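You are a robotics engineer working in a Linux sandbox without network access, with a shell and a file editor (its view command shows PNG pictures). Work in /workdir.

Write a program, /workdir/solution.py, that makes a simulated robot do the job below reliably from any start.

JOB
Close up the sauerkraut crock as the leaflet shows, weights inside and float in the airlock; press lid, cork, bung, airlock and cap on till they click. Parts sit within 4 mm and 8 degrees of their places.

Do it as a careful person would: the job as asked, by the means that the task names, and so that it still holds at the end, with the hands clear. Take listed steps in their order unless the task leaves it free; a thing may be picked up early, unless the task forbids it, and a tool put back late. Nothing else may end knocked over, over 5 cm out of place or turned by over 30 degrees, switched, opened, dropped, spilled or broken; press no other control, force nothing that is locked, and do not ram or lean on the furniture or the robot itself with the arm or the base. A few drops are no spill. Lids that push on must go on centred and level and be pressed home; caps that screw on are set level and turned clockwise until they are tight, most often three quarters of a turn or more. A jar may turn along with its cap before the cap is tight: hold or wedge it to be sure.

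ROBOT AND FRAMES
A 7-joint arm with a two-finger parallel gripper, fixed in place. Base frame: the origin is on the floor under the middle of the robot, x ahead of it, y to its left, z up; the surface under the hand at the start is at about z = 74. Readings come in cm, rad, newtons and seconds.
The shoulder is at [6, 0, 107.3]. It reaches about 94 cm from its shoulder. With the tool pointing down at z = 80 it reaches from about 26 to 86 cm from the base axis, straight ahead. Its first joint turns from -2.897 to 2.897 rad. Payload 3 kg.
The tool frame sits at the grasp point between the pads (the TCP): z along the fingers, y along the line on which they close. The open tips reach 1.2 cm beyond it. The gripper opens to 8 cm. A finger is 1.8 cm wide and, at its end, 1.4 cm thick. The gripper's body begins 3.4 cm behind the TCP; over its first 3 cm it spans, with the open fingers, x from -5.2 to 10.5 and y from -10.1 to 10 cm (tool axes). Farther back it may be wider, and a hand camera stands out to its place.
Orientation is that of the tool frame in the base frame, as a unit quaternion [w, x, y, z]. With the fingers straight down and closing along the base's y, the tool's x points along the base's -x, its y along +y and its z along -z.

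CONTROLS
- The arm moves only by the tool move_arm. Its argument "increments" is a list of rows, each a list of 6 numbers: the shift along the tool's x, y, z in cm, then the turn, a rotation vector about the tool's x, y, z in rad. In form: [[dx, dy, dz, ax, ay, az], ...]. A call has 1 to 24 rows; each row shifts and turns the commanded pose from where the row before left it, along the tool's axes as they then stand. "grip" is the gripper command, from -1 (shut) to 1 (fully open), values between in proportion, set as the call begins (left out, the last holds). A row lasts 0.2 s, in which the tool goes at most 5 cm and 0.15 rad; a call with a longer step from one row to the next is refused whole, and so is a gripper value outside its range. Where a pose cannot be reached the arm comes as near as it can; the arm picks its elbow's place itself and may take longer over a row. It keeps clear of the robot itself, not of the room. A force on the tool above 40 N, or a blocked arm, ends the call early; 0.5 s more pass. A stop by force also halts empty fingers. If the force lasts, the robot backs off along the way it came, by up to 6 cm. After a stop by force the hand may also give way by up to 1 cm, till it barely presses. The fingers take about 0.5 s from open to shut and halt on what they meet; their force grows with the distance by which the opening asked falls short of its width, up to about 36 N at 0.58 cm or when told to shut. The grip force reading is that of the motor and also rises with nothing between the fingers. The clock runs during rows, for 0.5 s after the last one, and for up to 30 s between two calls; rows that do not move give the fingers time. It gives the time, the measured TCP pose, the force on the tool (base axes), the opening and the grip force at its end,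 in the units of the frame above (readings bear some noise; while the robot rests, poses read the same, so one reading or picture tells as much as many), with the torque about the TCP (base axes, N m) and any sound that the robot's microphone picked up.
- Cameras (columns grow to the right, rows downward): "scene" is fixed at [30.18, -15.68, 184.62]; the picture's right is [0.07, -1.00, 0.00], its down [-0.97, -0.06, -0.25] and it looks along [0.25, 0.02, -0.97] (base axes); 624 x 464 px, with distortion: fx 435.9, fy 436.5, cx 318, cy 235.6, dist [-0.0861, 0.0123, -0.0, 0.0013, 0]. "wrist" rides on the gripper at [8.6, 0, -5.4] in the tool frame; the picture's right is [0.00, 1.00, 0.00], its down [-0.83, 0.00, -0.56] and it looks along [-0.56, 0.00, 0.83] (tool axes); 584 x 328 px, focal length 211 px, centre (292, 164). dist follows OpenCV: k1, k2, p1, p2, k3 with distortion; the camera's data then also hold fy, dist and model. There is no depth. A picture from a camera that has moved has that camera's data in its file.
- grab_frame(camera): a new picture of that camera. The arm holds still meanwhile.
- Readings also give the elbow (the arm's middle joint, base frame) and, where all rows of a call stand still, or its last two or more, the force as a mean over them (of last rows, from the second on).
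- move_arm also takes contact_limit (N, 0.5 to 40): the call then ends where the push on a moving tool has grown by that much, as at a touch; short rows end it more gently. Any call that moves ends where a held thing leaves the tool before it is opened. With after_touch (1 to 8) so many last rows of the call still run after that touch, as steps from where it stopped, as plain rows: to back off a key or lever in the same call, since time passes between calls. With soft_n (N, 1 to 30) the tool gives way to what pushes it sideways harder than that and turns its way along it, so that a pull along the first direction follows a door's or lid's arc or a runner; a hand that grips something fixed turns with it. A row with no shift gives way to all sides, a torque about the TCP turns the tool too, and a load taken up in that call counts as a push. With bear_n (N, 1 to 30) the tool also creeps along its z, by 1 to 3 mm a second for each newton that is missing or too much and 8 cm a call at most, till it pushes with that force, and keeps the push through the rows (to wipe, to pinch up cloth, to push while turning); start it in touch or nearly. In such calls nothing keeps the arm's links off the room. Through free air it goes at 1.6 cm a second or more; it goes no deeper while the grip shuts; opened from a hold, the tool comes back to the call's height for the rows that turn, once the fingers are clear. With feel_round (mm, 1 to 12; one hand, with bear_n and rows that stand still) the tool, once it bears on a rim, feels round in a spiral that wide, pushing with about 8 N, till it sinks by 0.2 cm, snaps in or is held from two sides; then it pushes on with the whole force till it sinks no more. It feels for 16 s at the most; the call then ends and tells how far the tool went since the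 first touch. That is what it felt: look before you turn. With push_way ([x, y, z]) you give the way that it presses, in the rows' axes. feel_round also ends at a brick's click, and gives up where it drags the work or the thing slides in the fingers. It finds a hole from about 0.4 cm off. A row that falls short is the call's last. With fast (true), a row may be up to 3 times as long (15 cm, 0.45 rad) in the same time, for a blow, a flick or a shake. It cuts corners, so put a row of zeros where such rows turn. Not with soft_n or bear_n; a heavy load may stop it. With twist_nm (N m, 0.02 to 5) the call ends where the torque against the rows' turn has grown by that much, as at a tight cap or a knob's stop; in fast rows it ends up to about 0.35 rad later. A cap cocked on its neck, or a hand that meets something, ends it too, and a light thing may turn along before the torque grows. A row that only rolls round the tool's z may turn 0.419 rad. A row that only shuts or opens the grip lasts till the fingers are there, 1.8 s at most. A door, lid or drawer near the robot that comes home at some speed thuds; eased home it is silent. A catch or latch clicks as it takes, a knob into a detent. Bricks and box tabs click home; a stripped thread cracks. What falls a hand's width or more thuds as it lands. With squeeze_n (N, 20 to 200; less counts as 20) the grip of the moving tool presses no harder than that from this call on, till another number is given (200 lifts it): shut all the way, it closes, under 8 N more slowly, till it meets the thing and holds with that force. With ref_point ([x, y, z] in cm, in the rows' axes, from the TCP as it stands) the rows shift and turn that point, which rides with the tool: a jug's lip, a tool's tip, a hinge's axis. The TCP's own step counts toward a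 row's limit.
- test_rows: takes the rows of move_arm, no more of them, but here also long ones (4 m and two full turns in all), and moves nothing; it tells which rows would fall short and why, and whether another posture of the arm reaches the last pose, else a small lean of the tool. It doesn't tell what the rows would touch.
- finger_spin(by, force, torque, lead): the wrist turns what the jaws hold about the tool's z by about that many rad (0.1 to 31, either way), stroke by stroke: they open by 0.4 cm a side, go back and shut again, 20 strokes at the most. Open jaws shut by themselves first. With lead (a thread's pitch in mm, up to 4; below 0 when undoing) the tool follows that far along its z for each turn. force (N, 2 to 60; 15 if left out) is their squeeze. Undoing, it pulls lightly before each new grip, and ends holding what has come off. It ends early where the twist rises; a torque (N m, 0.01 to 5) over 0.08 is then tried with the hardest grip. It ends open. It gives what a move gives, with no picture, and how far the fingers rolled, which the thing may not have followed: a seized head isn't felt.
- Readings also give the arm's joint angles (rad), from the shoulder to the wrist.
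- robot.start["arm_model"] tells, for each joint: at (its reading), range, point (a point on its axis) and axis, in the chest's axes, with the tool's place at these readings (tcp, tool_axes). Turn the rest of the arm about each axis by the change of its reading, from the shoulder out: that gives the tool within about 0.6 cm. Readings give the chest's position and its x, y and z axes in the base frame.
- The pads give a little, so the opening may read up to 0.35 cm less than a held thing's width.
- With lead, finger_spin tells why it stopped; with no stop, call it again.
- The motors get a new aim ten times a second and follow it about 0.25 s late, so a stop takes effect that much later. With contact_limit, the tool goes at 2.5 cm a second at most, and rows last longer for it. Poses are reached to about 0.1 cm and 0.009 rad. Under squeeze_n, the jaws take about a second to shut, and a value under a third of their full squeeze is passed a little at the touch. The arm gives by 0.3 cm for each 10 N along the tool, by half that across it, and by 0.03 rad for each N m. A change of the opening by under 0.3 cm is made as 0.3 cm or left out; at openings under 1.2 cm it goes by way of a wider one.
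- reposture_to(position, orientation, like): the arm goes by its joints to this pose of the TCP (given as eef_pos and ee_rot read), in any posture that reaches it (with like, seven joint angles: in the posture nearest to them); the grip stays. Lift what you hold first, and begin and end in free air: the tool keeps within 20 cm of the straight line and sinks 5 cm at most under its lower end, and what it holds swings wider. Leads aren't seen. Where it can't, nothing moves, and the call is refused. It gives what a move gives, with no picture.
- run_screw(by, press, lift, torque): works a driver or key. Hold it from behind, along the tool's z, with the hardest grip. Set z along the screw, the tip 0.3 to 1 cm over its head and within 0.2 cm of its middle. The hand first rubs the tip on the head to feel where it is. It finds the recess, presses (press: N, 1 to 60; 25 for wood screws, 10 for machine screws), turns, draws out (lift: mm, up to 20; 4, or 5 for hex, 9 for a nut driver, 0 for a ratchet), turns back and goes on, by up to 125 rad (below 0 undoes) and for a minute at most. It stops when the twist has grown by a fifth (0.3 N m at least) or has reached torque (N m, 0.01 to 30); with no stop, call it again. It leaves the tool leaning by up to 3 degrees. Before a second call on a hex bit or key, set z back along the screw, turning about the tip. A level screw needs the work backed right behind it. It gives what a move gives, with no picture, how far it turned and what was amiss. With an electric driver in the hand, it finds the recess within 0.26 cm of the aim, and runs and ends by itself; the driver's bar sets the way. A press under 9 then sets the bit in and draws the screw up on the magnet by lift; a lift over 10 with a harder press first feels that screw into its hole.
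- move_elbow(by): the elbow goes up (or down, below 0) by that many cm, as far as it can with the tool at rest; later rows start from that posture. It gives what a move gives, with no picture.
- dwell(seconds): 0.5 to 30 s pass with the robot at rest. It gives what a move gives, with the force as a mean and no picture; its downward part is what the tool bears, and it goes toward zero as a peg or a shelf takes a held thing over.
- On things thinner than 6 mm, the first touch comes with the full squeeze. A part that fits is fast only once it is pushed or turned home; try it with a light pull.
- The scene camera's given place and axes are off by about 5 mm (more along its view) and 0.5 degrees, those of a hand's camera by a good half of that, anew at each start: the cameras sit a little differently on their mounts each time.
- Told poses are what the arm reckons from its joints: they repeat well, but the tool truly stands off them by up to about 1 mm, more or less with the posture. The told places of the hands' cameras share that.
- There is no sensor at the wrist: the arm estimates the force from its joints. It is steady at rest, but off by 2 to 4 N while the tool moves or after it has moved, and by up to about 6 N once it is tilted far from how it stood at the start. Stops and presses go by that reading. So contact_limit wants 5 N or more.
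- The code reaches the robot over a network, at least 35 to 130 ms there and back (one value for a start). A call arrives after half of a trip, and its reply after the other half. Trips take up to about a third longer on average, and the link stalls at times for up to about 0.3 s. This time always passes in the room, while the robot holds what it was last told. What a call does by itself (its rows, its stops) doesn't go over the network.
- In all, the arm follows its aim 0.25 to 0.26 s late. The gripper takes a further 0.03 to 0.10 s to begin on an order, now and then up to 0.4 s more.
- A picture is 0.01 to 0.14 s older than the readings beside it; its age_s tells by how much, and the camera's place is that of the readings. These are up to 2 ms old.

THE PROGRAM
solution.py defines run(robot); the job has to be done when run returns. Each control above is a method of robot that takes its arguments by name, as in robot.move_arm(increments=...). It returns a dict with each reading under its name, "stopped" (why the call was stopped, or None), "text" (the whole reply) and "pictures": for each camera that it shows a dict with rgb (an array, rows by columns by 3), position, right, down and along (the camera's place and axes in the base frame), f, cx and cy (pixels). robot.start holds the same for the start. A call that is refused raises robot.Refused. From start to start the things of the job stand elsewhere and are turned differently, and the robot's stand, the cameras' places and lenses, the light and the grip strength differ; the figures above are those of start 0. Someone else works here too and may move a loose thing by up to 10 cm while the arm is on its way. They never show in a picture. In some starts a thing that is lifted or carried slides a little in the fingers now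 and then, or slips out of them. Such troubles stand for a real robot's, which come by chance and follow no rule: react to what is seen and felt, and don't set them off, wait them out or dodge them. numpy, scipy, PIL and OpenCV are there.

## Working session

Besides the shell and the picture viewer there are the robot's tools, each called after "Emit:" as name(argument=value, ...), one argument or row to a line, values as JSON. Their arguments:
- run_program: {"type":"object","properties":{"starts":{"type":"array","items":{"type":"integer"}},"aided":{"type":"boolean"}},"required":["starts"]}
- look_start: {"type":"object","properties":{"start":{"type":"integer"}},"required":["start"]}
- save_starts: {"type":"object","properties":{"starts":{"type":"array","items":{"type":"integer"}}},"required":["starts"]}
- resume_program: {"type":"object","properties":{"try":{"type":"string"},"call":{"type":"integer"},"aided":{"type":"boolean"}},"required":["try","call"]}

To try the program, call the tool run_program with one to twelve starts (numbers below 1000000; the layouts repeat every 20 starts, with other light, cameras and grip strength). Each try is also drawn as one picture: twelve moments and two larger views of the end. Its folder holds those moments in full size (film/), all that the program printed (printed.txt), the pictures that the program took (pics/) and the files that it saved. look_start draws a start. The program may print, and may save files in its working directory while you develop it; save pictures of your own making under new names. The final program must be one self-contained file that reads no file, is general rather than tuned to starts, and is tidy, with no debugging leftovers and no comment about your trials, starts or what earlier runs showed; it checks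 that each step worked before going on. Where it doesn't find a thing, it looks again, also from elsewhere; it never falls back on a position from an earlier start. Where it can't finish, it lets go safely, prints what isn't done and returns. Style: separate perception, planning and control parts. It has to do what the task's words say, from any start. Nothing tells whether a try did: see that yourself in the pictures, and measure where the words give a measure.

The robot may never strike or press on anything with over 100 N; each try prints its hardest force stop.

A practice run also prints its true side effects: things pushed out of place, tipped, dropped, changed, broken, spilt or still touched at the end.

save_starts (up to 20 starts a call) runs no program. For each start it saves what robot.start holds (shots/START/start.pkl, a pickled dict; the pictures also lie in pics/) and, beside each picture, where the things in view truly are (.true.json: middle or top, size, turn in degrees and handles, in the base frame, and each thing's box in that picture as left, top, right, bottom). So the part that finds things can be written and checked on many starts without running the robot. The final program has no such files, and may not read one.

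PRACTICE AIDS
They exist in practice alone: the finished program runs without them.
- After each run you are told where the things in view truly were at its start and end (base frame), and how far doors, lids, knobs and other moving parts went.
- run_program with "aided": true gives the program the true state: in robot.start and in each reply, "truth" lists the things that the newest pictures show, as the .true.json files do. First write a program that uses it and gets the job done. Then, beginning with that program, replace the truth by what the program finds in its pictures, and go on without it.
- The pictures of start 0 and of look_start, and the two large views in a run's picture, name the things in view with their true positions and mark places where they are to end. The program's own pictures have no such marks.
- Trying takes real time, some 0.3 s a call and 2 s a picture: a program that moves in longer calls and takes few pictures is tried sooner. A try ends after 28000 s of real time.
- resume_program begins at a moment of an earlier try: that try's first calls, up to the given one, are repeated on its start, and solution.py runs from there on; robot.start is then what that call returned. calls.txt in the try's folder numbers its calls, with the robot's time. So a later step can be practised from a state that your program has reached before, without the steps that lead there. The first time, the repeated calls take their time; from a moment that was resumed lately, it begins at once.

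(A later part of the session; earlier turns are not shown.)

```bash
cd /workdir; wc -l src/*.py; cat src/00_head.py src/15_parts.py src/17_hand.py
```

```text
  111 src/00_head.py
  155 src/10_shapes.py
  145 src/15_parts.py
   41 src/17_hand.py
  158 src/20_view.py
   77 src/25_fit.py
  158 src/30_find.py
  122 src/35_scene.py
   88 src/40_kin.py
   96 src/42_grasps.py
  240 src/45_plan.py
   32 src/47_hole.py
   86 src/50_arm.py
  361 src/60_job.py
 1870 total
"""Close a sauerkraut crock: plate, two weights, lid, cork, bung, airlock, float, cap.

Sections: geometry, part models, perception, planning, control, job.
Lengths are in cm, angles in rad; a pose is a 4 x 4 matrix in the base frame.
"""
import collections
import copy
import functools
import itertools

import cv2
import numpy as np
from scipy import ndimage
from scipy.spatial import cKDTree
from scipy.spatial.transform import Rotation

# ======================================================================================
# Geometry
# ======================================================================================

X, Y, Z = np.eye(3)
DEG = np.pi / 180
norm = np.linalg.norm


def unit(v):
    v = np.asarray(v, float)
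    return v / (norm(v, axis=-1, keepdims=True) + 1e-12)


def rot(v):
    return cv2.Rodrigues(np.array(v, float))[0]


def rotvec(R):
    return Rotation.from_matrix(R).as_rotvec()


def pose(p=(0, 0, 0), R=None):
    T = np.eye(4)
    T[:3, 3] = p
    if R is not None:
        T[:3, :3] = R
    return T


def inv(T):
    return pose(-T[:3, :3].T @ T[:3, 3], T[:3, :3].T)


def apply(T, points):
    return np.asarray(points, float) @ T[:3, :3].T + T[:3, 3]


def shifted(T, by):
    return pose(T[:3, 3] + by, T[:3, :3])


def between(A, B, share):
    """The pose that lies the given share of the way from A to B."""
    turn = rotvec(A[:3, :3].T @ B[:3, :3])
    return pose(A[:3, 3] + share * (B[:3, 3] - A[:3, 3]), A[:3, :3] @ rot(share * turn))


def apart(A, B):
    """Distance and angle between two poses."""
    return norm(A[:3, 3] - B[:3, 3]), norm(rotvec(A[:3, :3].T @ B[:3, :3]))


def heading(v):
    return float(np.arctan2(v[1], v[0]))


def level(angle):
    """The horizontal unit vector with that heading."""
    return np.array([np.cos(angle), np.sin(angle), 0.0])


def wrap(angle):
    return (angle + np.pi) % (2 * np.pi) - np.pi


def angle_between(a, b):
    return float(np.arccos(np.clip(unit(a) @ unit(b), -1, 1)))


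def turn_onto(a, b):
    """The smallest rotation that takes direction a to direction b."""
    return rot(unit(np.cross(a, b)) * angle_between(a, b))


def tool_axes(yaw, pitch=0.0, roll=0.0):
    """Fingers down with the camera behind them along the heading yaw; pitch swings them forward."""
    return rot(yaw * Z) @ rot(-pitch * Y) @ rot(roll * X) @ np.diag([-1.0, 1.0, -1.0])


def box_corners(xs, ys, zs):
    return np.array(list(itertools.product(xs, ys, zs)), float)


def displacement(change, axes, pivot):
    """The motion that shifts along the axes and turns about the pivot by six numbers."""
    R = rot(axes @ change[3:])
    return pose(pivot + axes @ change[:3] - R @ pivot, R)


def grid(*ranges):
    """Offsets from (half width, step) for x, y and z."""
    return box_corners(*(step * np.arange(-round(half / step), round(half / step) + 1) for half, step in ranges))


CORK_HOLE = (4.9, 0.0)

SHAPES = {
    "crock": Shape(Lathe([(0, 0), (7.2, 0), (7.35, 12), (6.4, 12), (6.4, 6.5), (0, 6.5)],
                         rims=[(7.2, 0), (7.35, 12), (6.4, 12), (6.4, 6.5)], sides=[((7.2, 0), (7.35, 12))])),
    "plate": Shape(Lathe([(0, 0), (6.1, 0), (6.1, 0.6), (0.9, 0.6), (0.9, 4.2), (0, 4.2)],
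                         rims=[(6.1, 0), (6.1, 0.6), (0.9, 4.2)], sides=[((0.9, 0.6), (0.9, 4.2))])),
    "weight": Shape(Prism(half_disc(6.0, 1.2, 0.25), 0, 1.6, corners=(0, 39, 40, 49)),
                    Prism(rectangle(-0.6, 0.6, 1.7, 4.9), 1.6, 3.2, corners=range(4), foot=False)),
    "lid": Shape(Lathe([(0, 0), (6.3, 0), (6.3, 0.8), (7.6, 0.8), (7.6, 1.6), (0, 1.6)],
                       rims=[(7.6, 0.8), (7.6, 1.6)]),
                 collar(2.2, 1.22, 1.6, 3.6, 1.6), collar(1.4, 0.89, 1.6, 2.8, 1.6, CORK_HOLE)),
    "cork": Shape(Lathe([(0, 0), (0.72, 0), (0.82, 0.3), (1.0, 2.68), (0, 2.68)],
                        rims=[(0.72, 0), (1.0, 2.68)], sides=[((0.82, 0.3), (1.03, 2.55))])),
    "bung": Shape(plug(1.1, 1.3, 2.9, bore=0.5)),
    "airlock": Shape(Lathe([(0, 0), (0.45, 0), (0.45, 2.8), (1.8, 3.05), (1.8, 8), (0, 8)],
                           rims=[(0.45, 0), (1.8, 3.05), (1.8, 8)],
                           sides=[((0.45, 0), (0.45, 2.8)), ((1.8, 3.05), (1.8, 8))])),
    "float": Shape(plug(1.1, 1.1, 3.0)),
    "cap": Shape(plug(2.15, 2.15, 1.3)),
    "stand": Shape(Prism(rectangle(-3.5, 3.5, -3.5, 3.5), 0, 2.6, corners=range(4))),
    "camera": Shape(Lathe([(0, -8), (8, -8), (8, 8), (0, 8)], rims=[]), step=2.0),
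    "leaflet": Shape(Prism([(-9.65, 0), (9.65, 0), (5.45, 26.5)], -21, 21, corners=(0, 2)), step=1.0),
}

# Each part's colour against the table's: brightness, red over green, green over blue (logarithms).
TINTS = {"crock": (0.2, -0.33, -0.08), "plate": (0.67, -0.33, -0.29), "weight": (-0.45, 0.1, -0.05),
         "lid": (0.5, -0.19, -0.08), "cork": (0.2, -0.05, 0.01), "bung": (-0.4, 0.67, -0.04),
         "airlock": (0.35, -0.38, -0.3), "float": (0.72, -0.33, -0.29), "cap": (-0.15, 0.97, -0.24),
         "stand": (-0.45, 0.03, -0.12)}


def lying(kind, slope, height):
    """A round part on its side, its top toward x and its middle at that height over the origin."""
    R = rot((np.pi / 2 - slope) * Y)
    return pose(height * Z - R @ SHAPES[kind].middle, R)


def standing(kind):
    return pose(-SHAPES[kind].middle * [1, 1, 0])


# The ways in which each kind can rest on a table at height 0, the usual one first.
RESTS = {kind: [standing(kind)] for kind in SHAPES}
RESTS["leaflet"] = [pose(R=rot(np.pi / 2 * X))]
RESTS["cork"].insert(0, lying("cork", 5 * DEG, 0.93))
RESTS["airlock"].insert(0, lying("airlock", 0, 1.8))
RESTS["bung"].append(lying("bung", 4 * DEG, 1.2))
RESTS["float"].append(lying("float", 0, 1.1))
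ROUND = {"crock", "plate", "cork", "bung", "airlock", "float", "cap"}


class Thing:
    """A part of some kind at a pose."""

    def __init__(self, kind, at, shape=None):
        self.kind, self.shape, self.pose = kind, shape or SHAPES[kind], at
        self.middle = apply(at, self.shape.middle)

    def moved(self, motion):
        return Thing(self.kind, motion @ self.pose, self.shape)

    def turned(self, angle, axis=Z):
        return self.moved(displacement(np.r_[0, 0, 0, angle * axis], np.eye(3), self.middle))

    @property
    def points(self):
        return apply(self.pose, self.shape.points)

    def samples(self, count):
        return apply(self.pose, self.shape.points[::max(1, len(self.shape.points) // count)])

    @property
    def lies(self):
        return abs(self.pose[2, 2]) < 0.5

    @property
    def has_heading(self):
        return self.kind not in ROUND or self.lies

    def at_rest(self, height):
        """The thing as it would most nearly rest on a surface at that height."""
        rest = min(RESTS[self.kind], key=lambda each: abs(each[2, 2] - self.pose[2, 2]))
        way = 2 if abs(rest[2, 2]) < 0.5 else 0
        turn = rot((heading(self.pose[:3, way]) - heading(rest[:3, way])) * Z)
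        return Thing(self.kind, pose((*self.middle[:2], height), turn) @ rest)

    def hides(self, points, eye):
        back = inv(self.pose)
        return self.shape.hides(apply(back, points), apply(back, eye))

    def edges(self, eye, step):
        points, tangents = self.shape.edges(apply(inv(self.pose), eye), step)
        return apply(self.pose, points), tangents @ self.pose[:3, :3].T


class Assembly:
    """Things that act as one shape. Only the firm ones lend it their edges."""

    def __init__(self, firm, loose):
        self.firm, self.members = firm, firm + loose
        self.points = np.vstack([member.points for member in self.members])
        self.middle, self.height = firm[-1].middle * Z, self.points[:, 2].max()
        self.reach = max(member.shape.reach for member in firm)

    def hides(self, points, eye):
        return np.any([member.hides(points, eye) for member in self.members], axis=0)

    def edges(self, eye, step):
        points, tangents = joined(member.edges(eye, step) for member in self.firm)
        seen = ~self.hides(points, eye)
        return points[seen], tangents[seen]


# The leaflet's steps in their order, with each part's place in the crock's frame.
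SEATS = {"plate": pose(6.4 * Z), "first weight": pose(6.9 * Z), "second weight": pose(6.9 * Z, rot(np.pi * Z)),
         "lid": pose(11.2 * Z), "cork": pose((*CORK_HOLE, 13.05)), "bung": pose(13.35 * Z),
         "airlock": pose(14.5 * Z), "float": pose(18.6 * Z), "cap": pose(21.65 * Z)}
# The height of the rim that each kind has to pass; the float falls the rest of its way from the airlock's.
RIMS = {"plate": 12.0, "weight": 12.0, "lid": 12.0, "cork": 14.0, "bung": 14.8, "airlock": 16.25, "float": 22.5,
        "cap": 22.5}
FALLS = {"float": 2.1}
CLICKS = {"lid", "cork", "bung", "airlock", "cap"}
SETS_HEADING = {"first weight", "lid"}


def kind_of(name):
    return name.split()[-1]


def entry_depth(name):
    """How far a part's foot goes down past its rim before it is let go."""
    return RIMS[kind_of(name)] - SEATS[name][2, 3] - FALLS.get(name, 0.0)


def crock_with(names, at):
    """The crock at that pose with the named parts fitted."""
    parts = {name: Thing(kind_of(name), SEATS[name]) for name in names}
    crock = Thing("crock", np.eye(4))
    if "lid" in parts:
        return Thing("closed crock", at, Assembly([parts[name] for name in names if name in CLICKS], [crock]))
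    if list(parts)[-1] == "first weight":
        return Thing("half-weighted crock", at, Assembly([parts["first weight"], crock], [parts["plate"]]))
    return Thing("crock", at, Assembly([crock], list(parts.values())))


FINGER_BOXES = 6

# The arm as balls: how far along the link, how far to its side, and the radius.
FOREARM = np.array([(-37, 0, 7), (-30, 0, 6.2), (-23, 0, 6), (-17, 3.5, 5.2), (-11, 7, 4.8), (-5.5, 8, 4.8),
                    (0, 8, 5.2), (0, 3.5, 5.1), (0, -1, 5.0)])
WRIST = np.array([(-22, 0, 5), (-17, 0, 5), (-13, 6, 4), (-13, -6, 4)])
BALL_RADII = np.r_[FOREARM[:, 2], WRIST[:, 2]]


@functools.lru_cache(maxsize=64)
def hand_boxes(opening):
    """The hand as boxes in the tool frame: (low corner, high corner), fingers first."""
    half = opening / 2
    finger = [((-0.9, half, -0.9), (0.9, half + 1.45, 1.28)),
              ((-1.0, half + 0.7, -2.2), (1.0, half + 2.1, -0.9)),
              ((-1.1, half + 0.2, -3.4), (1.1, half + 2.7, -2.2))]
    other = [((a[0], -b[1], a[2]), (b[0], -a[1], b[2])) for a, b in finger]
    body = [((-2.1, -10.1, -6.0), (2.1, 10.1, -3.4)), ((-2.6, -10.4, -15.5), (2.6, 10.4, -6.0)),
            ((-3.2, -6.0, -10.3), (3.2, 6.0, -5.0)), ((-4.4, -4.4, -15.5), (4.4, 4.4, -10.3)),
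            ((-5.3, -2.0, -10.3), (0.0, 2.0, -4.6))]
    camera = [((7.0, -1.9, -8.8), (9.8, 1.9, -4.9)), ((2.0, -1.9, -9.8), (11.0, 1.9, -6.3))]
    return np.array(finger + other + body + camera)


@functools.lru_cache(maxsize=64)
def hand_corners(opening):
    return np.array([box_corners(*box.T) for box in hand_boxes(opening)])


# Sharp edges of a finger that the hand's camera sees, with y counted from the pad's face.
FINGER_EDGES = np.array([[(0.87, 0.2, 0.957), (0.87, 0.8, 0.957)], [(0.87, 1.08, 0.98), (0.87, 1.3, 0.98)],
                         [(0.896, 0.927, 0.8), (0.896, 0.935, -0.4)], [(0.886, 1.434, 0.8), (0.886, 1.443, -0.4)],
                         [(0.65, 0.798, -0.6), (-0.65, 0.793, -0.6)], [(-0.87, 0.2, -0.555), (-0.87, 0.7, -0.555)],
                         [(0.963, 1.634, -0.771), (0.963, 2.46, -2.052)]])


def finger_edges(opening):
    return joined(line_points(*((ends + opening / 2 * Y) * [1, side, 1]), 0.1)
                  for ends in FINGER_EDGES for side in (1, -1))
```

```bash
cd /workdir; cat src/50_arm.py src/47_hole.py
```

```text
# ======================================================================================
# Control
# ======================================================================================


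class Setback(Exception):
    """A step went wrong and is to be tried anew."""


class Impasse(Exception):
    """The job can't be finished."""


def tool_pose(reading):
    return pose(reading["eef_pos"], Rotation.from_quat(np.roll(reading["ee_rot"], -1)).as_matrix())


class Arm:
    """The arm, its gripper and its camera."""

    STILL = [0.0] * 6

    def __init__(self, robot):
        self.robot, self.held_width, self.has_clicked = robot, None, False
        self.note(robot.start)
        self.camera = Camera(robot.start["pictures"]["wrist"], self.tool)

    def note(self, reply):
        """Takes in a reply's readings; tells whether the call was stopped."""
        self.tool, self.posture = tool_pose(reply), np.array(reply["joint angles"])
        self.opening = reply["gripper_width"]
        self.has_clicked |= any(line.startswith("heard") and ("snap" in line or "click" in line)
                                for line in reply["text"].splitlines())
        if self.held_width and self.opening < 0.4 * self.held_width:
            self.held_width = None
            raise Setback("it slipped out of the fingers")
        return bool(reply["stopped"])

    def move(self, goal, step=2.5, **options):
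        """Goes straight to a pose, by step cm a row; tells whether it got there unhindered."""
        distance, angle = apart(self.tool, goal)
        left = int(max(distance / step, angle / 0.1)) + 1
        while left:
            poses = [between(self.tool, goal, k / left) for k in range(min(left, 24) + 1)]
            steps = [inv(a) @ b for a, b in zip(poses, poses[1:])]
            rows = [[float(v) for v in (*each[:3, 3], *rotvec(each[:3, :3]))] for each in steps]
            if self.note(self.robot.move_arm(increments=rows, **options)):
                return False
            left -= len(rows)
        return True

    def shift(self, by, step=2.5, **options):
        return self.move(shifted(self.tool, by), step, **options)

    def swing(self, tool, posture):
        """Goes by the joints to a pose in free air; tells whether it got there unhindered."""
        orientation = np.roll(Rotation.from_matrix(tool[:3, :3]).as_quat(), 1)
        try:
            return not self.note(self.robot.reposture_to(
                position=tool[:3, 3].tolist(), orientation=orientation.tolist(), like=posture.tolist()))
        except self.robot.Refused:
            return self.move(tool)

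    def open(self, width):
        self.held_width = None
        self.note(self.robot.move_arm(increments=[self.STILL], grip=float(np.clip(width / 4 - 1, -1, 1))))

    def grasp(self):
        self.note(self.robot.move_arm(increments=[self.STILL], grip=-1))
        self.held_width = self.opening

    def touch_down(self, depth):
        """Lowers the hand gently by at most depth; tells whether it met something."""
        return not self.shift(-depth * Z, 0.12, contact_limit=6)

    def press(self, force, **options):
        """Bears straight down with that force."""
        down = (self.tool[:3, :3].T @ -Z).tolist()
        self.note(self.robot.move_arm(increments=[self.STILL] * 10, bear_n=force, push_way=down, **options))

    def look(self):
        self.note(self.robot.dwell(seconds=0.5))
        rgb = self.robot.grab_frame(camera="wrist")["pictures"]["wrist"]["rgb"]
        return View(self.camera, self.tool, self.opening, rgb)



# How each kind meets its rim: how far off the middle it still slides in, and how wide the bevels are.
FUNNELS = {"plate": (0.3, 0.2), "weight": (0.4, 0.2), "lid": (0.1, 0.2), "cork": (0.08, 0.25), "bung": (0.1, 0.25),
           "airlock": (0.05, 0.25), "float": (0.4, 0.2), "cap": (0.1, 0.2)}


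class Hole:
    """Where a hole lies, judged by the heights at which a part has touched down round it. Places count
    from where the part was expected to come to rest."""

    PLACES = grid((0.9, 0.03), (0.9, 0.03), (0, 1))

    def __init__(self, play, bevel, rim):
        self.play, self.bevel, self.expected_rim, self.rim = play, bevel, rim, rim
        self.touches = []

    def note_touch(self, place):
        """Takes in a touch; tells whether it lies deep enough to be inside."""
        self.touches.append(place)
        self.rim = max(self.rim, place[2])
        return place[2] < max(self.expected_rim - self.bevel - 0.2, 0.2) or place[2] < self.rim - self.bevel - 0.25

    def likeliest(self):
        misfit = np.sum(self.PLACES ** 2, axis=1) / 0.15 ** 2
        if self.touches:
            touches = np.array(self.touches)
            off = norm(self.PLACES[:, None, :2] - touches[:, :2], axis=2) - self.play
            rims = touches[:, 2] + np.clip(self.bevel - off, 0, self.bevel)
            rim = (rims.sum(axis=1) / 0.04 ** 2 + self.expected_rim / 0.2 ** 2) / (len(touches) / 0.04 ** 2 + 1 / 0.2 ** 2)
            misfit += (np.sum((rims - rim[:, None]) ** 2, axis=1) / 0.04 ** 2 + (rim - self.expected_rim) ** 2 / 0.2 ** 2
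                       + 8 * np.sum(off < 0, axis=1))
        return self.PLACES[misfit.argmin()]
```

```bash
cd /workdir; cat src/60_job.py
```

```text
# ======================================================================================
# The job
# ======================================================================================

ATTEMPTS = 6
TOUCHES = 12
PRESS_FORCE = 30

# Camera stations round the shoulder: distance, azimuth in degrees, height over the table, pitch.
FIRST_ROUND = ([(46, azimuth, 39, -0.45) for azimuth in (40, 62, 84)]
               + [(63, azimuth, 39, -0.2) for azimuth in range(88, -50, -19)]
               + [(46, azimuth, 39, -0.45) for azimuth in (-38, -12, 14)])
SECOND_ROUND = ([(36, azimuth, 34, -0.55) for azimuth in range(-45, 100, 24)]
                + [(54, azimuth, 30, -0.45) for azimuth in range(92, -55, -18)]
                + [(70, azimuth, 36, -0.1) for azimuth in range(-40, 95, 15)])


class Job:
    """The leaflet's steps, each checked before the next begins."""

    def __init__(self, robot):
        self.arm, self.kin = Arm(robot), Kinematics(robot.start)
        self.scene = Scene(self.kin.shoulder)
        self.planner = Planner(self.kin, self.arm.camera, self.scene)
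        self.scene.things["scene camera"] = Thing("camera", pose(robot.start["pictures"]["scene"]["position"]))
        rgb = robot.start["pictures"]["wrist"]["rgb"]
        self.first_view, self.taken = View(self.arm.camera, self.arm.tool, self.arm.opening, rgb), None

    # ---- getting about and looking

    def go_to(self, posture):
        for q in self.planner.route(self.arm.posture, posture, self.arm.opening):
            if not self.arm.swing(self.kin.forward(q[None])[0][0], q):
                raise Setback("the arm met something on its way")

    def rise(self):
        """Lifts the hand to where it passes over the things."""
        self.arm.move(self.planner.drawn_in(self.planner.raised(self.arm.tool, self.scene.load)))

    def tour(self, stations, views):
        """Adds a view from each station that lies safely over the table as far as it is known."""
        for out, azimuth, height, pitch in stations:
            posture = self.planner.station(out, azimuth * DEG, height, pitch, self.arm.opening)
            if posture is not None:
                self.go_to(posture)
                views.append(self.arm.look())
                self.scene.map_table(views)
        return views

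    def survey(self):
        """Calibrates the camera, and finds the table and the things on it."""
        self.scene.map_table([self.first_view])
        self.arm.open(1.5)
        views = self.tour(FIRST_ROUND, [self.first_view])
        calibrate(self.arm.camera, views)
        self.scene.search(SEARCH_ORDER, views)
        missing = [name for name in SEARCH_ORDER if name not in self.scene.things]
        if missing:
            self.scene.search(missing, self.tour(SECOND_ROUND, views))

    def view_of(self, name, thing, distance, earlier=()):
        """A new view of a thing, from another side than the earlier ones."""
        for farther in (0, 8, 16):
            posture = self.planner.viewpoint(name, thing, distance + farther, self.arm.opening, self.arm.posture,
                                             [view.eye for view in earlier])
            if posture is not None:
                self.go_to(posture)
                return self.arm.look()
        raise Setback(f"there is no place from which to see the {name}")

    def watch_crock(self):
        views = []
        for distance in (20, 30, 34, 38):
            views.append(self.view_of("crock", self.scene.things["crock"], distance, views))
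            if self.scene.locate("crock", views[-1:]) or (len(views) > 1 and self.scene.trace_crock(views[-1:])):
                return views[-1]
        raise Setback("the crock is not to be seen")

    def seek(self, name, last_seen):
        """Finds a part again: round where it was last seen, then all over the table."""
        self.scene.things.pop(name, None)
        views = []
        for _ in range(3 if last_seen else 0):
            views.append(self.view_of(name, last_seen, 32, views))
            self.scene.search([name], views, last_seen.middle)
            if name in self.scene.things:
                return
        for stations in (FIRST_ROUND, SECOND_ROUND):
            self.rise()
            self.scene.search([name], self.tour(stations, views))
            if name in self.scene.things:
                return
        raise Impasse(f"the {name} is nowhere to be seen")

    def watch(self, name):
        """A close view that bears out a part's pose, and those of the things round it."""
        for _ in range(4):
            if name not in self.scene.things:
                self.seek(name, None)
            thing, views = self.scene.things[name], []
            for distance in (24, 20):
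                views.append(self.view_of(name, thing, distance, views))
                if self.scene.locate(name, views[-1:]):
                    self.check_neighbours(name, views[-1])
                    return views[-1]
            self.scene.mirages.append(thing)
            self.seek(name, thing)
        raise Setback("it is not where it seemed to be")

    def check_neighbours(self, name, view):
        """Follows the things beside a part that are no longer where they were."""
        for other, thing in list(self.scene.things.items()):
            near = norm((thing.middle - self.scene.things[name].middle)[:2]) < 28
            if (other in SEARCH_ORDER and other != name and near
                    and view.share_shown(thing, self.scene.others(other)) > 0.8
                    and support(thing, [view], self.scene.others(other)) < 0.5 * FAIR_SUPPORT[thing.kind]):
                if other == "crock":
                    self.scene.trace_crock([view])
                elif not self.scene.locate(other, [view]):
                    self.scene.search([other], [view], thing.middle)

    # ---- taking parts

    def take(self, name, pick, view):
        """Grasps and lifts a part that the view has shown."""
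        arm, scene, planned = self.arm, self.scene, self.scene.things[name]
        arm.open(pick.grasp.opening)
        self.go_to(pick.way.posture)
        if not arm.move(pick.way.hover, 1.5):
            raise Setback("the hand met something over it")
        close = arm.look()
        if close.share_shown(planned, scene.others(name)) > 0.3 and not scene.locate(name, [view, close], 0.5):
            raise Setback("it has moved")
        correction = scene.things[name].pose @ inv(planned.pose)
        if angle_between(scene.things[name].pose[:3, 2], planned.pose[:3, 2]) > 0.3:
            raise Setback("it lies the other way round")
        goal = correction @ pick.way.goal
        arm.move(between(goal, correction @ pick.way.hover, 0.12), 0.5, contact_limit=8)
        arm.move(goal, 0.15, contact_limit=8)
        if apart(arm.tool, goal)[0] > 0.6:
            arm.move(correction @ pick.way.hover, 1.0)
            raise Setback("the fingers could not get to it")
        arm.grasp()
        if not -0.7 < arm.opening - pick.grasp.width < (0.5 if pick.grasp.style else 2.5):
            arm.open(pick.grasp.opening)
            arm.move(correction @ pick.way.hover, 1.0)
            raise Setback("the fingers missed it")
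        held = inv(arm.tool) @ goal @ pick.grasp.held
        scene.load = Thing(kind_of(name), shifted(held, (pick.grasp.held[1, 3] - held[1, 3]) * Y))
        self.taken = scene.things.pop(name)
        arm.shift(1.5 * Z, 0.4)
        arm.move(shifted(pick.way.hover, max(arm.tool[2, 3] - pick.way.hover[2, 3], 0) * Z), 1.0)
        self.rise()

    def let_go(self, name, opening):
        """Opens the jaws and draws them up and off the part."""
        self.scene.things[name], self.scene.load = self.scene.load.moved(self.arm.tool), None
        self.arm.open(opening)
        self.arm.shift(3 * Z, 0.8)
        self.rise()

    def lay_down(self, name, way, opening):
        self.go_to(way.posture)
        self.arm.move(way.hover, 1.5)
        self.arm.touch_down(2.3)
        self.let_go(name, opening)
        self.scene.things[name] = self.scene.things[name].at_rest(TABLE)

    def park(self, name, picks, view):
        """Moves a part to a free spot within easy reach."""
        plan = self.planner.parking(name, picks)
        if plan is None:
            raise Setback("the hand can't get at it")
        pick, way = plan
        self.take(name, pick, view)
        self.lay_down(name, way, pick.grasp.opening)

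    def fetch(self, name):
        """Takes a part in a grip in which it can be fitted, by way of a better spot if need be."""
        for parked in range(3):
            view = self.watch(name)
            picks = self.planner.picks(name, self.scene.things[name], self.arm.posture)
            direct = self.planner.direct_pick(name, picks)
            if direct and (parked or direct.cost < picks[0].cost + 5):
                return self.take(name, direct, view)
            self.park(name, picks, view)
        raise Setback("it can't be gripped as it has to be fitted")

    # ---- fitting parts

    def line_up(self, name):
        """Brings the part in the hand to just over its rim; tells how it is turned on its seat."""
        arm, scene = self.arm, self.scene
        for _ in range(3):
            scene.follow_load(arm.look())
            way, spin = self.planner.fitting(name, scene.load, arm.opening, arm.posture)
            if not np.isfinite(way.cost):
                raise Setback("the hand can't bring it to its place in this grip")
            sight = Sight(arm.camera, way.hover, arm.opening)
            blind = len(seen_edges(scene.things["crock"], sight, [scene.load.moved(way.hover)])[0]) < 80
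            if blind:
                self.watch_crock()
            self.go_to(way.posture)
            for height in (entry_depth(name) + 2.5, entry_depth(name) + 0.8):
                arm.move(self.hand_over_seat(name, spin, height), 1.0)
                view = arm.look()
                scene.follow_load(view)
                if not blind and not scene.locate("crock", [view], 0.4):
                    self.rise()
                    self.watch_crock()
                    break
            else:
                return spin
        raise Setback("the crock doesn't stay put")

    def hand_over_seat(self, name, spin, height):
        return shifted(self.scene.seat(name, spin), (FALLS.get(name, 0.0) + height) * Z) @ inv(self.scene.load.pose)

    def height_left(self, name):
        """How far the part in the hand still has to go down."""
        foot = self.scene.load.moved(self.arm.tool).pose
        return foot[2, 3] - self.scene.seat(name)[2, 3] - FALLS.get(name, 0.0)

    def feel_for_hole(self, name, spin):
        """Lowers the part in the hand gently, at one spot after another, till it goes in; tells whether it did."""
        arm, seat = self.arm, self.hand_over_seat(name, spin, 0.0)
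        hole = Hole(*FUNNELS[kind_of(name)], entry_depth(name))
        for _ in range(TOUCHES):
            aim = shifted(seat, hole.likeliest())
            arm.move(shifted(aim, (hole.rim + 0.25) * Z), 0.2)
            arm.move(shifted(aim, (0.0 if name in FALLS else -0.5) * Z), 0.08, contact_limit=5)
            if hole.note_touch(arm.tool[:3, 3] - seat[:3, 3]) or arm.has_clicked:
                return True
            arm.shift((hole.rim + 0.25 - hole.touches[-1][2]) * Z, 0.3)
        return False

    def insert(self, name):
        """Lowers the part in the hand into its place and, if it clicks, presses it home."""
        arm = self.arm
        for _ in range(3):
            if self.feel_for_hole(name, self.line_up(name)):
                if name in CLICKS and name != "cork":
                    arm.press(PRESS_FORCE)
                return
            self.rise()
            self.watch_crock()
        raise Setback("it doesn't go in")

    def thumb_press(self, name):
        """Presses a part that sits loose in its place with the fingertips."""
        opening = {"lid": 2.0, "airlock": 1.6}.get(name, 0.0)
        way = self.planner.thumb_press(name, opening, self.arm.posture)
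        if np.isfinite(way.cost):
            self.arm.open(opening)
            self.go_to(way.posture)
            self.arm.move(way.hover, 1.0)
            if self.arm.touch_down(2.5):
                self.arm.press(PRESS_FORCE)
            self.arm.shift(3 * Z, 0.8)
            self.rise()

    def inspect(self, name):
        """Looks at a part that was let go in its place, and finds it again if it isn't there."""
        scene, views, seen = self.scene, [], False
        for distance in (18, 22):
            views.append(self.view_of(name, scene.things[name], distance, views))
            if name != "lid":
                scene.locate("crock", views)
            seen = scene.locate_on_seat(name, views)
            if seen and scene.is_placed(name, 1.0):
                return
        if not seen:
            self.seek(name, scene.things[name].at_rest(TABLE))

    def secure(self, name):
        """Whether a part is in its place, and has clicked if it should; presses on it if need be."""
        self.inspect(name)
        if name not in CLICKS:
            return self.scene.is_placed(name, SHIFT_ALLOWED)
        for _ in range(2):
            if not self.arm.has_clicked and self.scene.is_placed(name, 1.0, 3):
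                self.thumb_press(name)
                self.inspect(name)
        return self.arm.has_clicked

    def fit(self, name):
        """One step of the leaflet."""
        for again in range(3):
            if again or not self.scene.is_placed(name, 1.0):
                self.fetch(name)
                self.insert(name)
                self.let_go(name, self.arm.opening + SLACK)
                self.scene.things[name] = self.scene.things[name].moved(pose(-FALLS.get(name, 0.0) * Z))
            if self.secure(name):
                self.arm.has_clicked = False
                return self.scene.note_fitted(name)
            print(f"The {name} doesn't sit right.")
        raise Setback("it won't sit in its place")

    def clear_way(self, name):
        view = self.watch(name)
        self.park(name, self.planner.picks(name, self.scene.things[name], self.arm.posture), view)

    # ---- setbacks

    def recover(self, name):
        """Lays down what the hand still holds, or finds what has fallen from it."""
        arm, scene = self.arm, self.scene
        if scene.load and arm.held_width:
            self.rise()
            for way, _ in self.planner.lay_downs(name, scene.load, self.taken, arm.opening + SLACK, arm.posture):
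                return self.lay_down(name, way, arm.opening + SLACK)
            raise Impasse(f"there is no room to lay the {name} down")
        if scene.load:
            fallen = scene.things[name] = scene.load.moved(arm.tool)
            scene.load = None
            self.rise()
            if norm((fallen.middle - scene.things["crock"].middle)[:2]) < 8:
                scene.things[name] = Thing(fallen.kind, scene.nearest_seat(name))
                self.inspect(name)
            else:
                self.seek(name, fallen.at_rest(TABLE))
        self.rise()

    def persist(self, step, name):
        """Does a step with a part, anew after each setback."""
        for attempt in range(ATTEMPTS):
            try:
                if attempt:
                    self.recover(name)
                return step(name)
            except Setback as setback:
                print(f"The {name}: {setback}.")
        raise Impasse(f"the {name} could not be fitted")

    def give_up(self, name):
        """Leaves the hand empty and clear of things."""
        try:
            self.recover(name)
        except (Setback, Impasse):
            if self.scene.load:
                self.arm.touch_down(self.arm.tool[2, 3] - TABLE)
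                self.let_go(name, self.arm.opening + SLACK)

    def run(self):
        name = "plate"
        try:
            self.survey()
            for name in SEATS:
                if name in self.scene.things and self.planner.gets_harder(name, self.arm.posture):
                    self.persist(self.clear_way, name)
            for name in SEATS:
                self.persist(self.fit, name)
            print("The crock is closed.")
        except (Setback, Impasse) as reason:
            self.give_up(name)
            print(f"Stopped: {reason}. Not fitted: {', '.join(list(SEATS)[len(self.scene.fitted):])}.")


def run(robot):
    Job(robot).run()
```

```bash
cd /workdir; cat src/35_scene.py src/42_grasps.py src/25_fit.py
```

```text
SEARCH_ORDER = ["crock", "lid", "plate", "stand", "first weight", "second weight", "airlock", "cap", "bung", "float",
                "cork"]
SHIFT_ALLOWED, TURN_ALLOWED = 0.33, 6.5 * DEG  # a little less than the job allows


class Scene:
    """What is known of the table, of the things on it and of the part in the hand."""

    def __init__(self, shoulder):
        self.shoulder = shoulder
        self.things, self.fitted, self.mirages = {}, [], []
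        self.table = self.hue = self.load = None

    def others(self, *names):
        return [thing for name, thing in self.things.items() if name not in names]

    def in_the_way(self, name, tool):
        """Whatever may hide the named thing from a hand at that pose."""
        return self.others(name) + ([self.load.moved(tool)] if self.load else [])

    def seat(self, name, spin=0.0):
        return self.things["crock"].pose @ SEATS[name] @ pose(R=rot(spin * Z))

    def nearest_seat(self, name):
        """A part's place, turned as the part is wherever that is free."""
        spin = heading((inv(self.seat(name)) @ self.things[name].pose)[:3, 0])
        return self.seat(name, 0.0 if name == "second weight" else spin)

    def is_placed(self, name, height, leeway=1):
        """Whether a part is within leeway times the tolerances of its place, or up to that height over it."""
        if name not in self.things:
            return False
        offset = inv(self.nearest_seat(name)) @ self.things[name].pose
        middle = SHAPES[kind_of(name)].middle
        shift = apply(offset, middle) - middle
        return (norm(shift[:2]) < leeway * SHIFT_ALLOWED and -leeway * SHIFT_ALLOWED < shift[2] < height
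                and norm(rotvec(offset[:3, :3])) < leeway * TURN_ALLOWED)

    def note_fitted(self, name):
        """Counts a part as one with the crock from now on."""
        crock = self.things["crock"].pose
        if name in SETS_HEADING and name in self.things:
            crock = self.nearest_seat(name) @ inv(SEATS[name])
            crock = shifted(crock, (self.things[name].pose[:3, 3] - crock[:3, 3]) * [1, 1, 0] * (name == "lid"))
        self.fitted = self.fitted + [name]
        self.things.pop(name, None)
        self.things["crock"] = crock_with(self.fitted, crock)

    def foreseen(self, name):
        """The scene as it will be when that part's turn comes."""
        later = copy.copy(self)
        later.things = dict(self.things)
        for earlier in list(SEATS)[len(self.fitted):list(SEATS).index(name)]:
            later.note_fitted(earlier)
        return later

    def whole_table(self, views):
        return TopView(views, self.hue, self.shoulder + (35, 15, 0), 85)

    def map_table(self, views):
        """Takes the table's colour and outline from the views."""
        self.hue = table_hue(views)
        table = find_table(self.whole_table(views))
        self.table = table if self.table is None else hull_of(np.vstack([self.table, table]))

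    def search(self, names, views, around=None):
        """Looks in the views for the named things, all over the table or round a place."""
        top = self.whole_table(views) if around is None else TopView(views, self.hue, around, 24)
        if around is None and "leaflet" not in self.things:
            leaflet = find_leaflet(top, self.shoulder)
            if leaflet:
                self.things["leaflet"] = leaflet
        for name in sorted(names, key=SEARCH_ORDER.index):
            allowed = depth_within(self.table, top.cells) > 1
            for other in self.others(name, "scene camera"):
                allowed &= depth_within(hull_of(other.points), top.cells) < 0
            for mirage in self.mirages:
                if mirage.kind == kind_of(name):
                    allowed &= norm((top.cells - mirage.middle)[..., :2], axis=2) > 2
            thing = find(kind_of(name), top, self.others(name), allowed)
            if thing:
                self.things[name] = thing

    def locate(self, name, views, shift=1.0):
        """Corrects a thing's pose by the views, if they show it within shift of there."""
        known, others = self.things[name], self.in_the_way(name, views[-1].tool)
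        thing, fit = match(known, views, others, shift, min(0.9 / known.shape.reach, 0.35))
        if name == "crock":
            thing = likelier(refine(known, views, others, UNMOVED), thing, views, others)
        else:
            fit -= tint_fine(thing, views, others, self.hue)
        if min(fit, support(thing, views[-1:], others) + 0.1) < FAIR_SUPPORT[thing.kind]:
            return False
        self.things[name] = thing
        return True

    def trace_crock(self, views):
        """Finds the crock, with whatever is on it, where it may have been pushed to."""
        crock, others = self.things["crock"], self.in_the_way("crock", views[-1].tool)
        self.things["crock"] = scan(scan(crock, views, others, 12, 0), views, others, 0.5, np.pi * crock.has_heading)
        if not self.locate("crock", views):
            self.things["crock"] = crock
        return self.things["crock"] is not crock

    def follow_load(self, view):
        """Corrects the pose of the part in the hand, which may have slid between the pads."""
        thing, axes, others = self.load.moved(view.tool), view.tool[:3, :3], self.others()
        slid = scan(thing, [view], others, 0.8, 0.25 * (thing.kind != "cork"), axes @ np.c_[Z, X, Y])
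        kept, slid = (refine(each, [view], others, IN_HAND, axes) for each in (thing, slid))
        self.load = likelier(kept, slid, [view], others).moved(inv(view.tool))

    def locate_on_seat(self, name, views):
        """Corrects the pose of a part that was let go in its place, if the views show it there."""
        known, others = self.things[name], self.others(name)
        shifted_thing = scan(known, views, others, 0.6, 0.15 * known.has_heading)
        thing = likelier(*(refine(each, views, others, ON_SEAT) for each in (known, shifted_thing)), views, others)
        if support(thing, views, others) < 0.8 * FAIR_SUPPORT[thing.kind]:
            return False
        self.things[name] = thing
        return True
# For each kind: its width between the pads, how far out from its axis they take it, and how high
# over its foot the fingertips end.
GRIPS = {"plate": (1.8, 0.0, 1.9), "weight": (1.2, 3.1, 1.72), "lid": (4.4, 0.0, 1.77), "cork": (2.0, 0.0, 1.2),
         "bung": (2.5, 0.0, 1.7), "airlock": (3.6, 0.0, 4.7), "float": (2.2, 0.0, 2.0), "cap": (4.3, 0.0, 0.14)}
SLACK = 0.9  # how much wider than a part the jaws open to let it go
SPINS = np.arange(-np.pi, np.pi, 15 * DEG)

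# tool: the hand's pose; held: the part's pose in the shut hand; style: what grasps that are alike at
# the crock have in common, or None for one that only serves to move the part on the table.
Grasp = collections.namedtuple("Grasp", "tool held width opening cost style")


def tip_reach(R, opening, way):
    """How far the fingertips of a hand with the axes R reach from the TCP along that way."""
    return (hand_corners(opening)[[0, 3]] @ R.T @ way).max()


def grasp_at(thing, point, R, width, spare, cost, style):
    """The grasp at a point and with axes in the thing's frame, drawn back across the closing line till
    the fingertips clear the table; None if the pads would then hold too little."""
    tool, opening = thing.pose @ pose(point, R), min(width + spare, 8.0)
    back = unit(Z - tool[:3, 1] * tool[2, 1])
    rise = max(TABLE + 0.12 + tip_reach(tool[:3, :3], opening, -Z) - tool[2, 3], 0) / back[2]
    if rise and tip_reach(tool[:3, :3], opening, -back) - rise < 0.5:
        return None
    tool = shifted(tool, rise * back)
    return Grasp(tool, inv(tool) @ thing.pose, width, opening, cost, style)


def askew(thing, point, angle):
    """The thing as jaws leave it that close at that angle to it round a point of its frame."""
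    return thing.moved(displacement(np.r_[0, 0, 0, angle * Z], np.eye(3), apply(thing.pose, point)))


def upright_grasp(thing, spin, pitch):
    """Round the axis, with the fingers well away from the lid's small collar."""
    width, _, tip = GRIPS[thing.kind]
    R, is_lid = tool_axes(spin, pitch), thing.kind == "lid"
    if is_lid and abs(np.sin(spin)) > 0.6:
        return None
    return grasp_at(thing, (tip + tip_reach(R, 0.0, -Z)) * Z, R, width, 2.0, (pitch / 0.4) ** 2, (pitch, spin * is_lid))


def rib_grasp(thing, spin, pitch, skew):
    """Across a weight's rib; along it or askew only to move the weight on the table."""
    width, out, tip = GRIPS["weight"]
    R, across = tool_axes(spin, pitch), abs(np.sin(spin)) > 0.5
    point = (0, out if across else out + 0.2, tip + tip_reach(R, 0.0, -Z))
    return grasp_at(askew(thing, point, skew), point, R, width if across else 3.2, 2.0 + 2 * abs(skew),
                    (pitch / 0.4) ** 2 + 8 * abs(skew) + (not across), (pitch, spin) if across and not skew else None)


def side_grasp(thing, lean, flip, roll, skew, share, short):
    """Across a lying part at that share of its length, or, with no share, in the grip in which it is
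    fitted, best with flip, which has the camera over it. The fingers lean from its axis by lean and stop
    short of it by short."""
    width, _, tip = GRIPS[thing.kind]
    R = rot(roll * Z) @ tool_axes(0, lean) @ rot(flip * Z)
    if not share and (lean > 1.3 or skew or short):
        return None
    point = (share * thing.shape.height or tip + tip_reach(R, 0.0, -Z)) * Z
    by_stem = thing.kind == "airlock" and point[2] < 3
    return grasp_at(askew(thing, point, skew), point - short * R[:, 2], R, 0.9 if by_stem else width,
                    (1.2 if roll else 2.0) + 2.5 * abs(skew),
                    4 * abs(roll) + 8 * abs(skew) + 0.3 * abs(lean - np.pi / 2) + 3 * by_stem + 2 * short
                    + 3 * (not share and not flip),
                    None if share else (lean, flip))


def end_grasp(thing, side, pitch, skew, aside):
    """End to end on a lying part; on the airlock the fingertips stop short of the stem."""
    low, short = (2.9, 1.9 + abs(aside) / 2) if thing.kind == "airlock" else (0.0, 0.0)
    point = (low + thing.shape.height) / 2 * Z
    turned = askew(thing, point, skew)
    R = turned.pose[:3, :3].T @ tool_axes(heading(turned.pose[:3, 2]) + side * np.pi / 2, pitch)
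    return grasp_at(turned, point + R @ (aside, 0, -short), R, thing.shape.height - low, 2.0,
                    2 + (pitch / 0.6) ** 2 + 8 * abs(skew) + 2 * abs(aside), None)


def grasps(thing, thorough):
    """The grasps to be tried on a thing: the plain ones, or many more."""
    pitches = np.arange(-48, 37, 4 if thorough else 12) * DEG
    skews = np.arange(-5, 6) / 5 if thorough else np.zeros(1)
    if thing.lies:
        shares, shorts, asides = ((0, 0.16, 0.48, 0.65), (0, 0.6), (0, -0.9, 0.9)) if thorough else ((0, 0.6), [0], [0])
        shares = [share for share in shares if share != 0.16 or thing.kind == "airlock"]
        sorts = {side_grasp: (np.arange(50, 131, 10) * DEG, (0, np.pi), (0, -0.27, 0.27), 0.95 * skews, shares, shorts),
                 end_grasp: ((-1, 1), pitches, 0.5 * skews[np.abs(skews) < 0.5], asides)}
    elif thing.kind == "weight":
        sorts = {rib_grasp: (SPINS[::6], pitches, 0.45 * skews)}
    else:
        sorts = {upright_grasp: (SPINS, pitches)}
    options = (sort(thing, *choice) for sort, choices in sorts.items() for choice in itertools.product(*choices))
    return [grasp for grasp in options if grasp]



# How far a pose may be off: shifts along and turns about three axes.
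ON_TABLE = np.array([2.0, 2.0, 0.0, 0.0, 0.0, 0.5])
UNMOVED = np.array([0.15, 0.15, 0.05, 0.0, 0.0, 0.01])
IN_HAND = np.array([0.08, 0.04, 0.12, 0.004, 0.015, 0.008])
ON_SEAT = np.array([0.3, 0.3, 0.1, 0.02, 0.02, 0.1])
# Bevels make small parts look larger or smaller than their models, by about this share.
SIZE_DOUBT = {"weight": 0.02, "cork": 0.06, "bung": 0.04, "float": 0.04, "cap": 0.03, "airlock": 0.02}


def seen_edges(thing, view, others, spacing=2.5):
    """Points, about spacing pixels apart, on those edges of the thing that the view can show."""
    points, tangents = thing.edges(view.eye, spacing * view.pixel_size(thing.middle))
    shown = view.shows(points, others)
    return points[shown], tangents[shown]


def clearest(thing, views, others, most):
    """The views that show most of the thing, nearest first."""
    shares = np.array([view.share_shown(thing, others) for view in views])
    merit = shares ** 2 / np.array([view.pixel_size(thing.middle) for view in views])
    return [views[i] for i in np.argsort(-merit)[:most] if shares[i] > 0.3]


def scan(thing, views, others, shift, turn, axes=np.eye(3)):
    """The thing where its edges fit best, shifted along the first two axes by up to shift and turned
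    about the third by up to turn."""
    step = 1.6 * min(view.pixel_size(thing.middle) for view in views)
    offsets = grid((shift, step), (shift, step), (0, 1)) @ axes.T
    best, best_fit = thing, -1.0
    for angle in grid((turn, min(0.2, 3 * step / thing.shape.reach)), (0, 1), (0, 1))[:, 0]:
        turned = thing.turned(angle, axes[:, 2])
        edges = [seen_edges(turned, view, others, 3.5) for view in views]
        fits = sum((v.agreement(p, t, offsets) for v, (p, t) in zip(views, edges) if len(p)), np.zeros(len(offsets)))
        fits /= sum(len(p) for p, _ in edges) + 10
        if fits.max() > best_fit:
            best, best_fit = turned.moved(pose(offsets[fits.argmax()])), fits.max()
    return best


def refine(thing, views, others, spread=ON_TABLE, axes=np.eye(3), prior=None, reaches=(3, 2, 2)):
    """The thing drawn onto the edges in the views; spread is how far it may lie from prior."""
    prior = prior or thing
    for reach in reaches:
        edges = [(view, *seen_edges(thing, view, others)) for view in views]
        terms = [view.edge_terms(p, t, reach, axes, thing.middle) for view, p, t in edges if len(p)]
        if terms:
            turn = rotvec(thing.pose[:3, :3] @ prior.pose[:3, :3].T)
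            so_far = np.r_[(thing.middle - prior.middle) @ axes, turn @ axes] * (spread > 0)
            step = robust_step(terms, reach / 3, spread, so_far, SIZE_DOUBT.get(thing.kind, 0.002))
            thing = thing.moved(displacement(step, axes, thing.middle))
    return thing


def support(thing, views, others):
    """How well the views bear out the thing's edges, from about 0 to 1."""
    edges = [seen_edges(thing, view, others) for view in views]
    total = sum(v.agreement(p, t, np.zeros((1, 3)))[0] for v, (p, t) in zip(views, edges) if len(p))
    return total / (sum(len(p) for p, _ in edges) + 10)



def likelier(kept, moved, views, others):
    """The moved thing if the views clearly favour it, else the kept one."""
    count = sum(len(seen_edges(kept, view, others)[0]) for view in views)
    margin = 0.05 + 4 / (count + 10)
    return moved if support(moved, views, others) > support(kept, views, others) + margin else kept


def match(thing, views, others, shift, turn):
    """A thing that rests about there, fitted to the views, and its support. A lying cork is tried
    both ways round."""
    found = [scan(thing, views, others, shift, turn * thing.has_heading)]
    if thing.lies and thing.kind in ("cork", "bung"):
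        found.append(scan(found[0].turned(np.pi), views, others, 0.3, 0.3))
    found = [refine(each, views, others) for each in found]
    return max(((each, support(each, views, others)) for each in found), key=lambda pair: pair[1])
```

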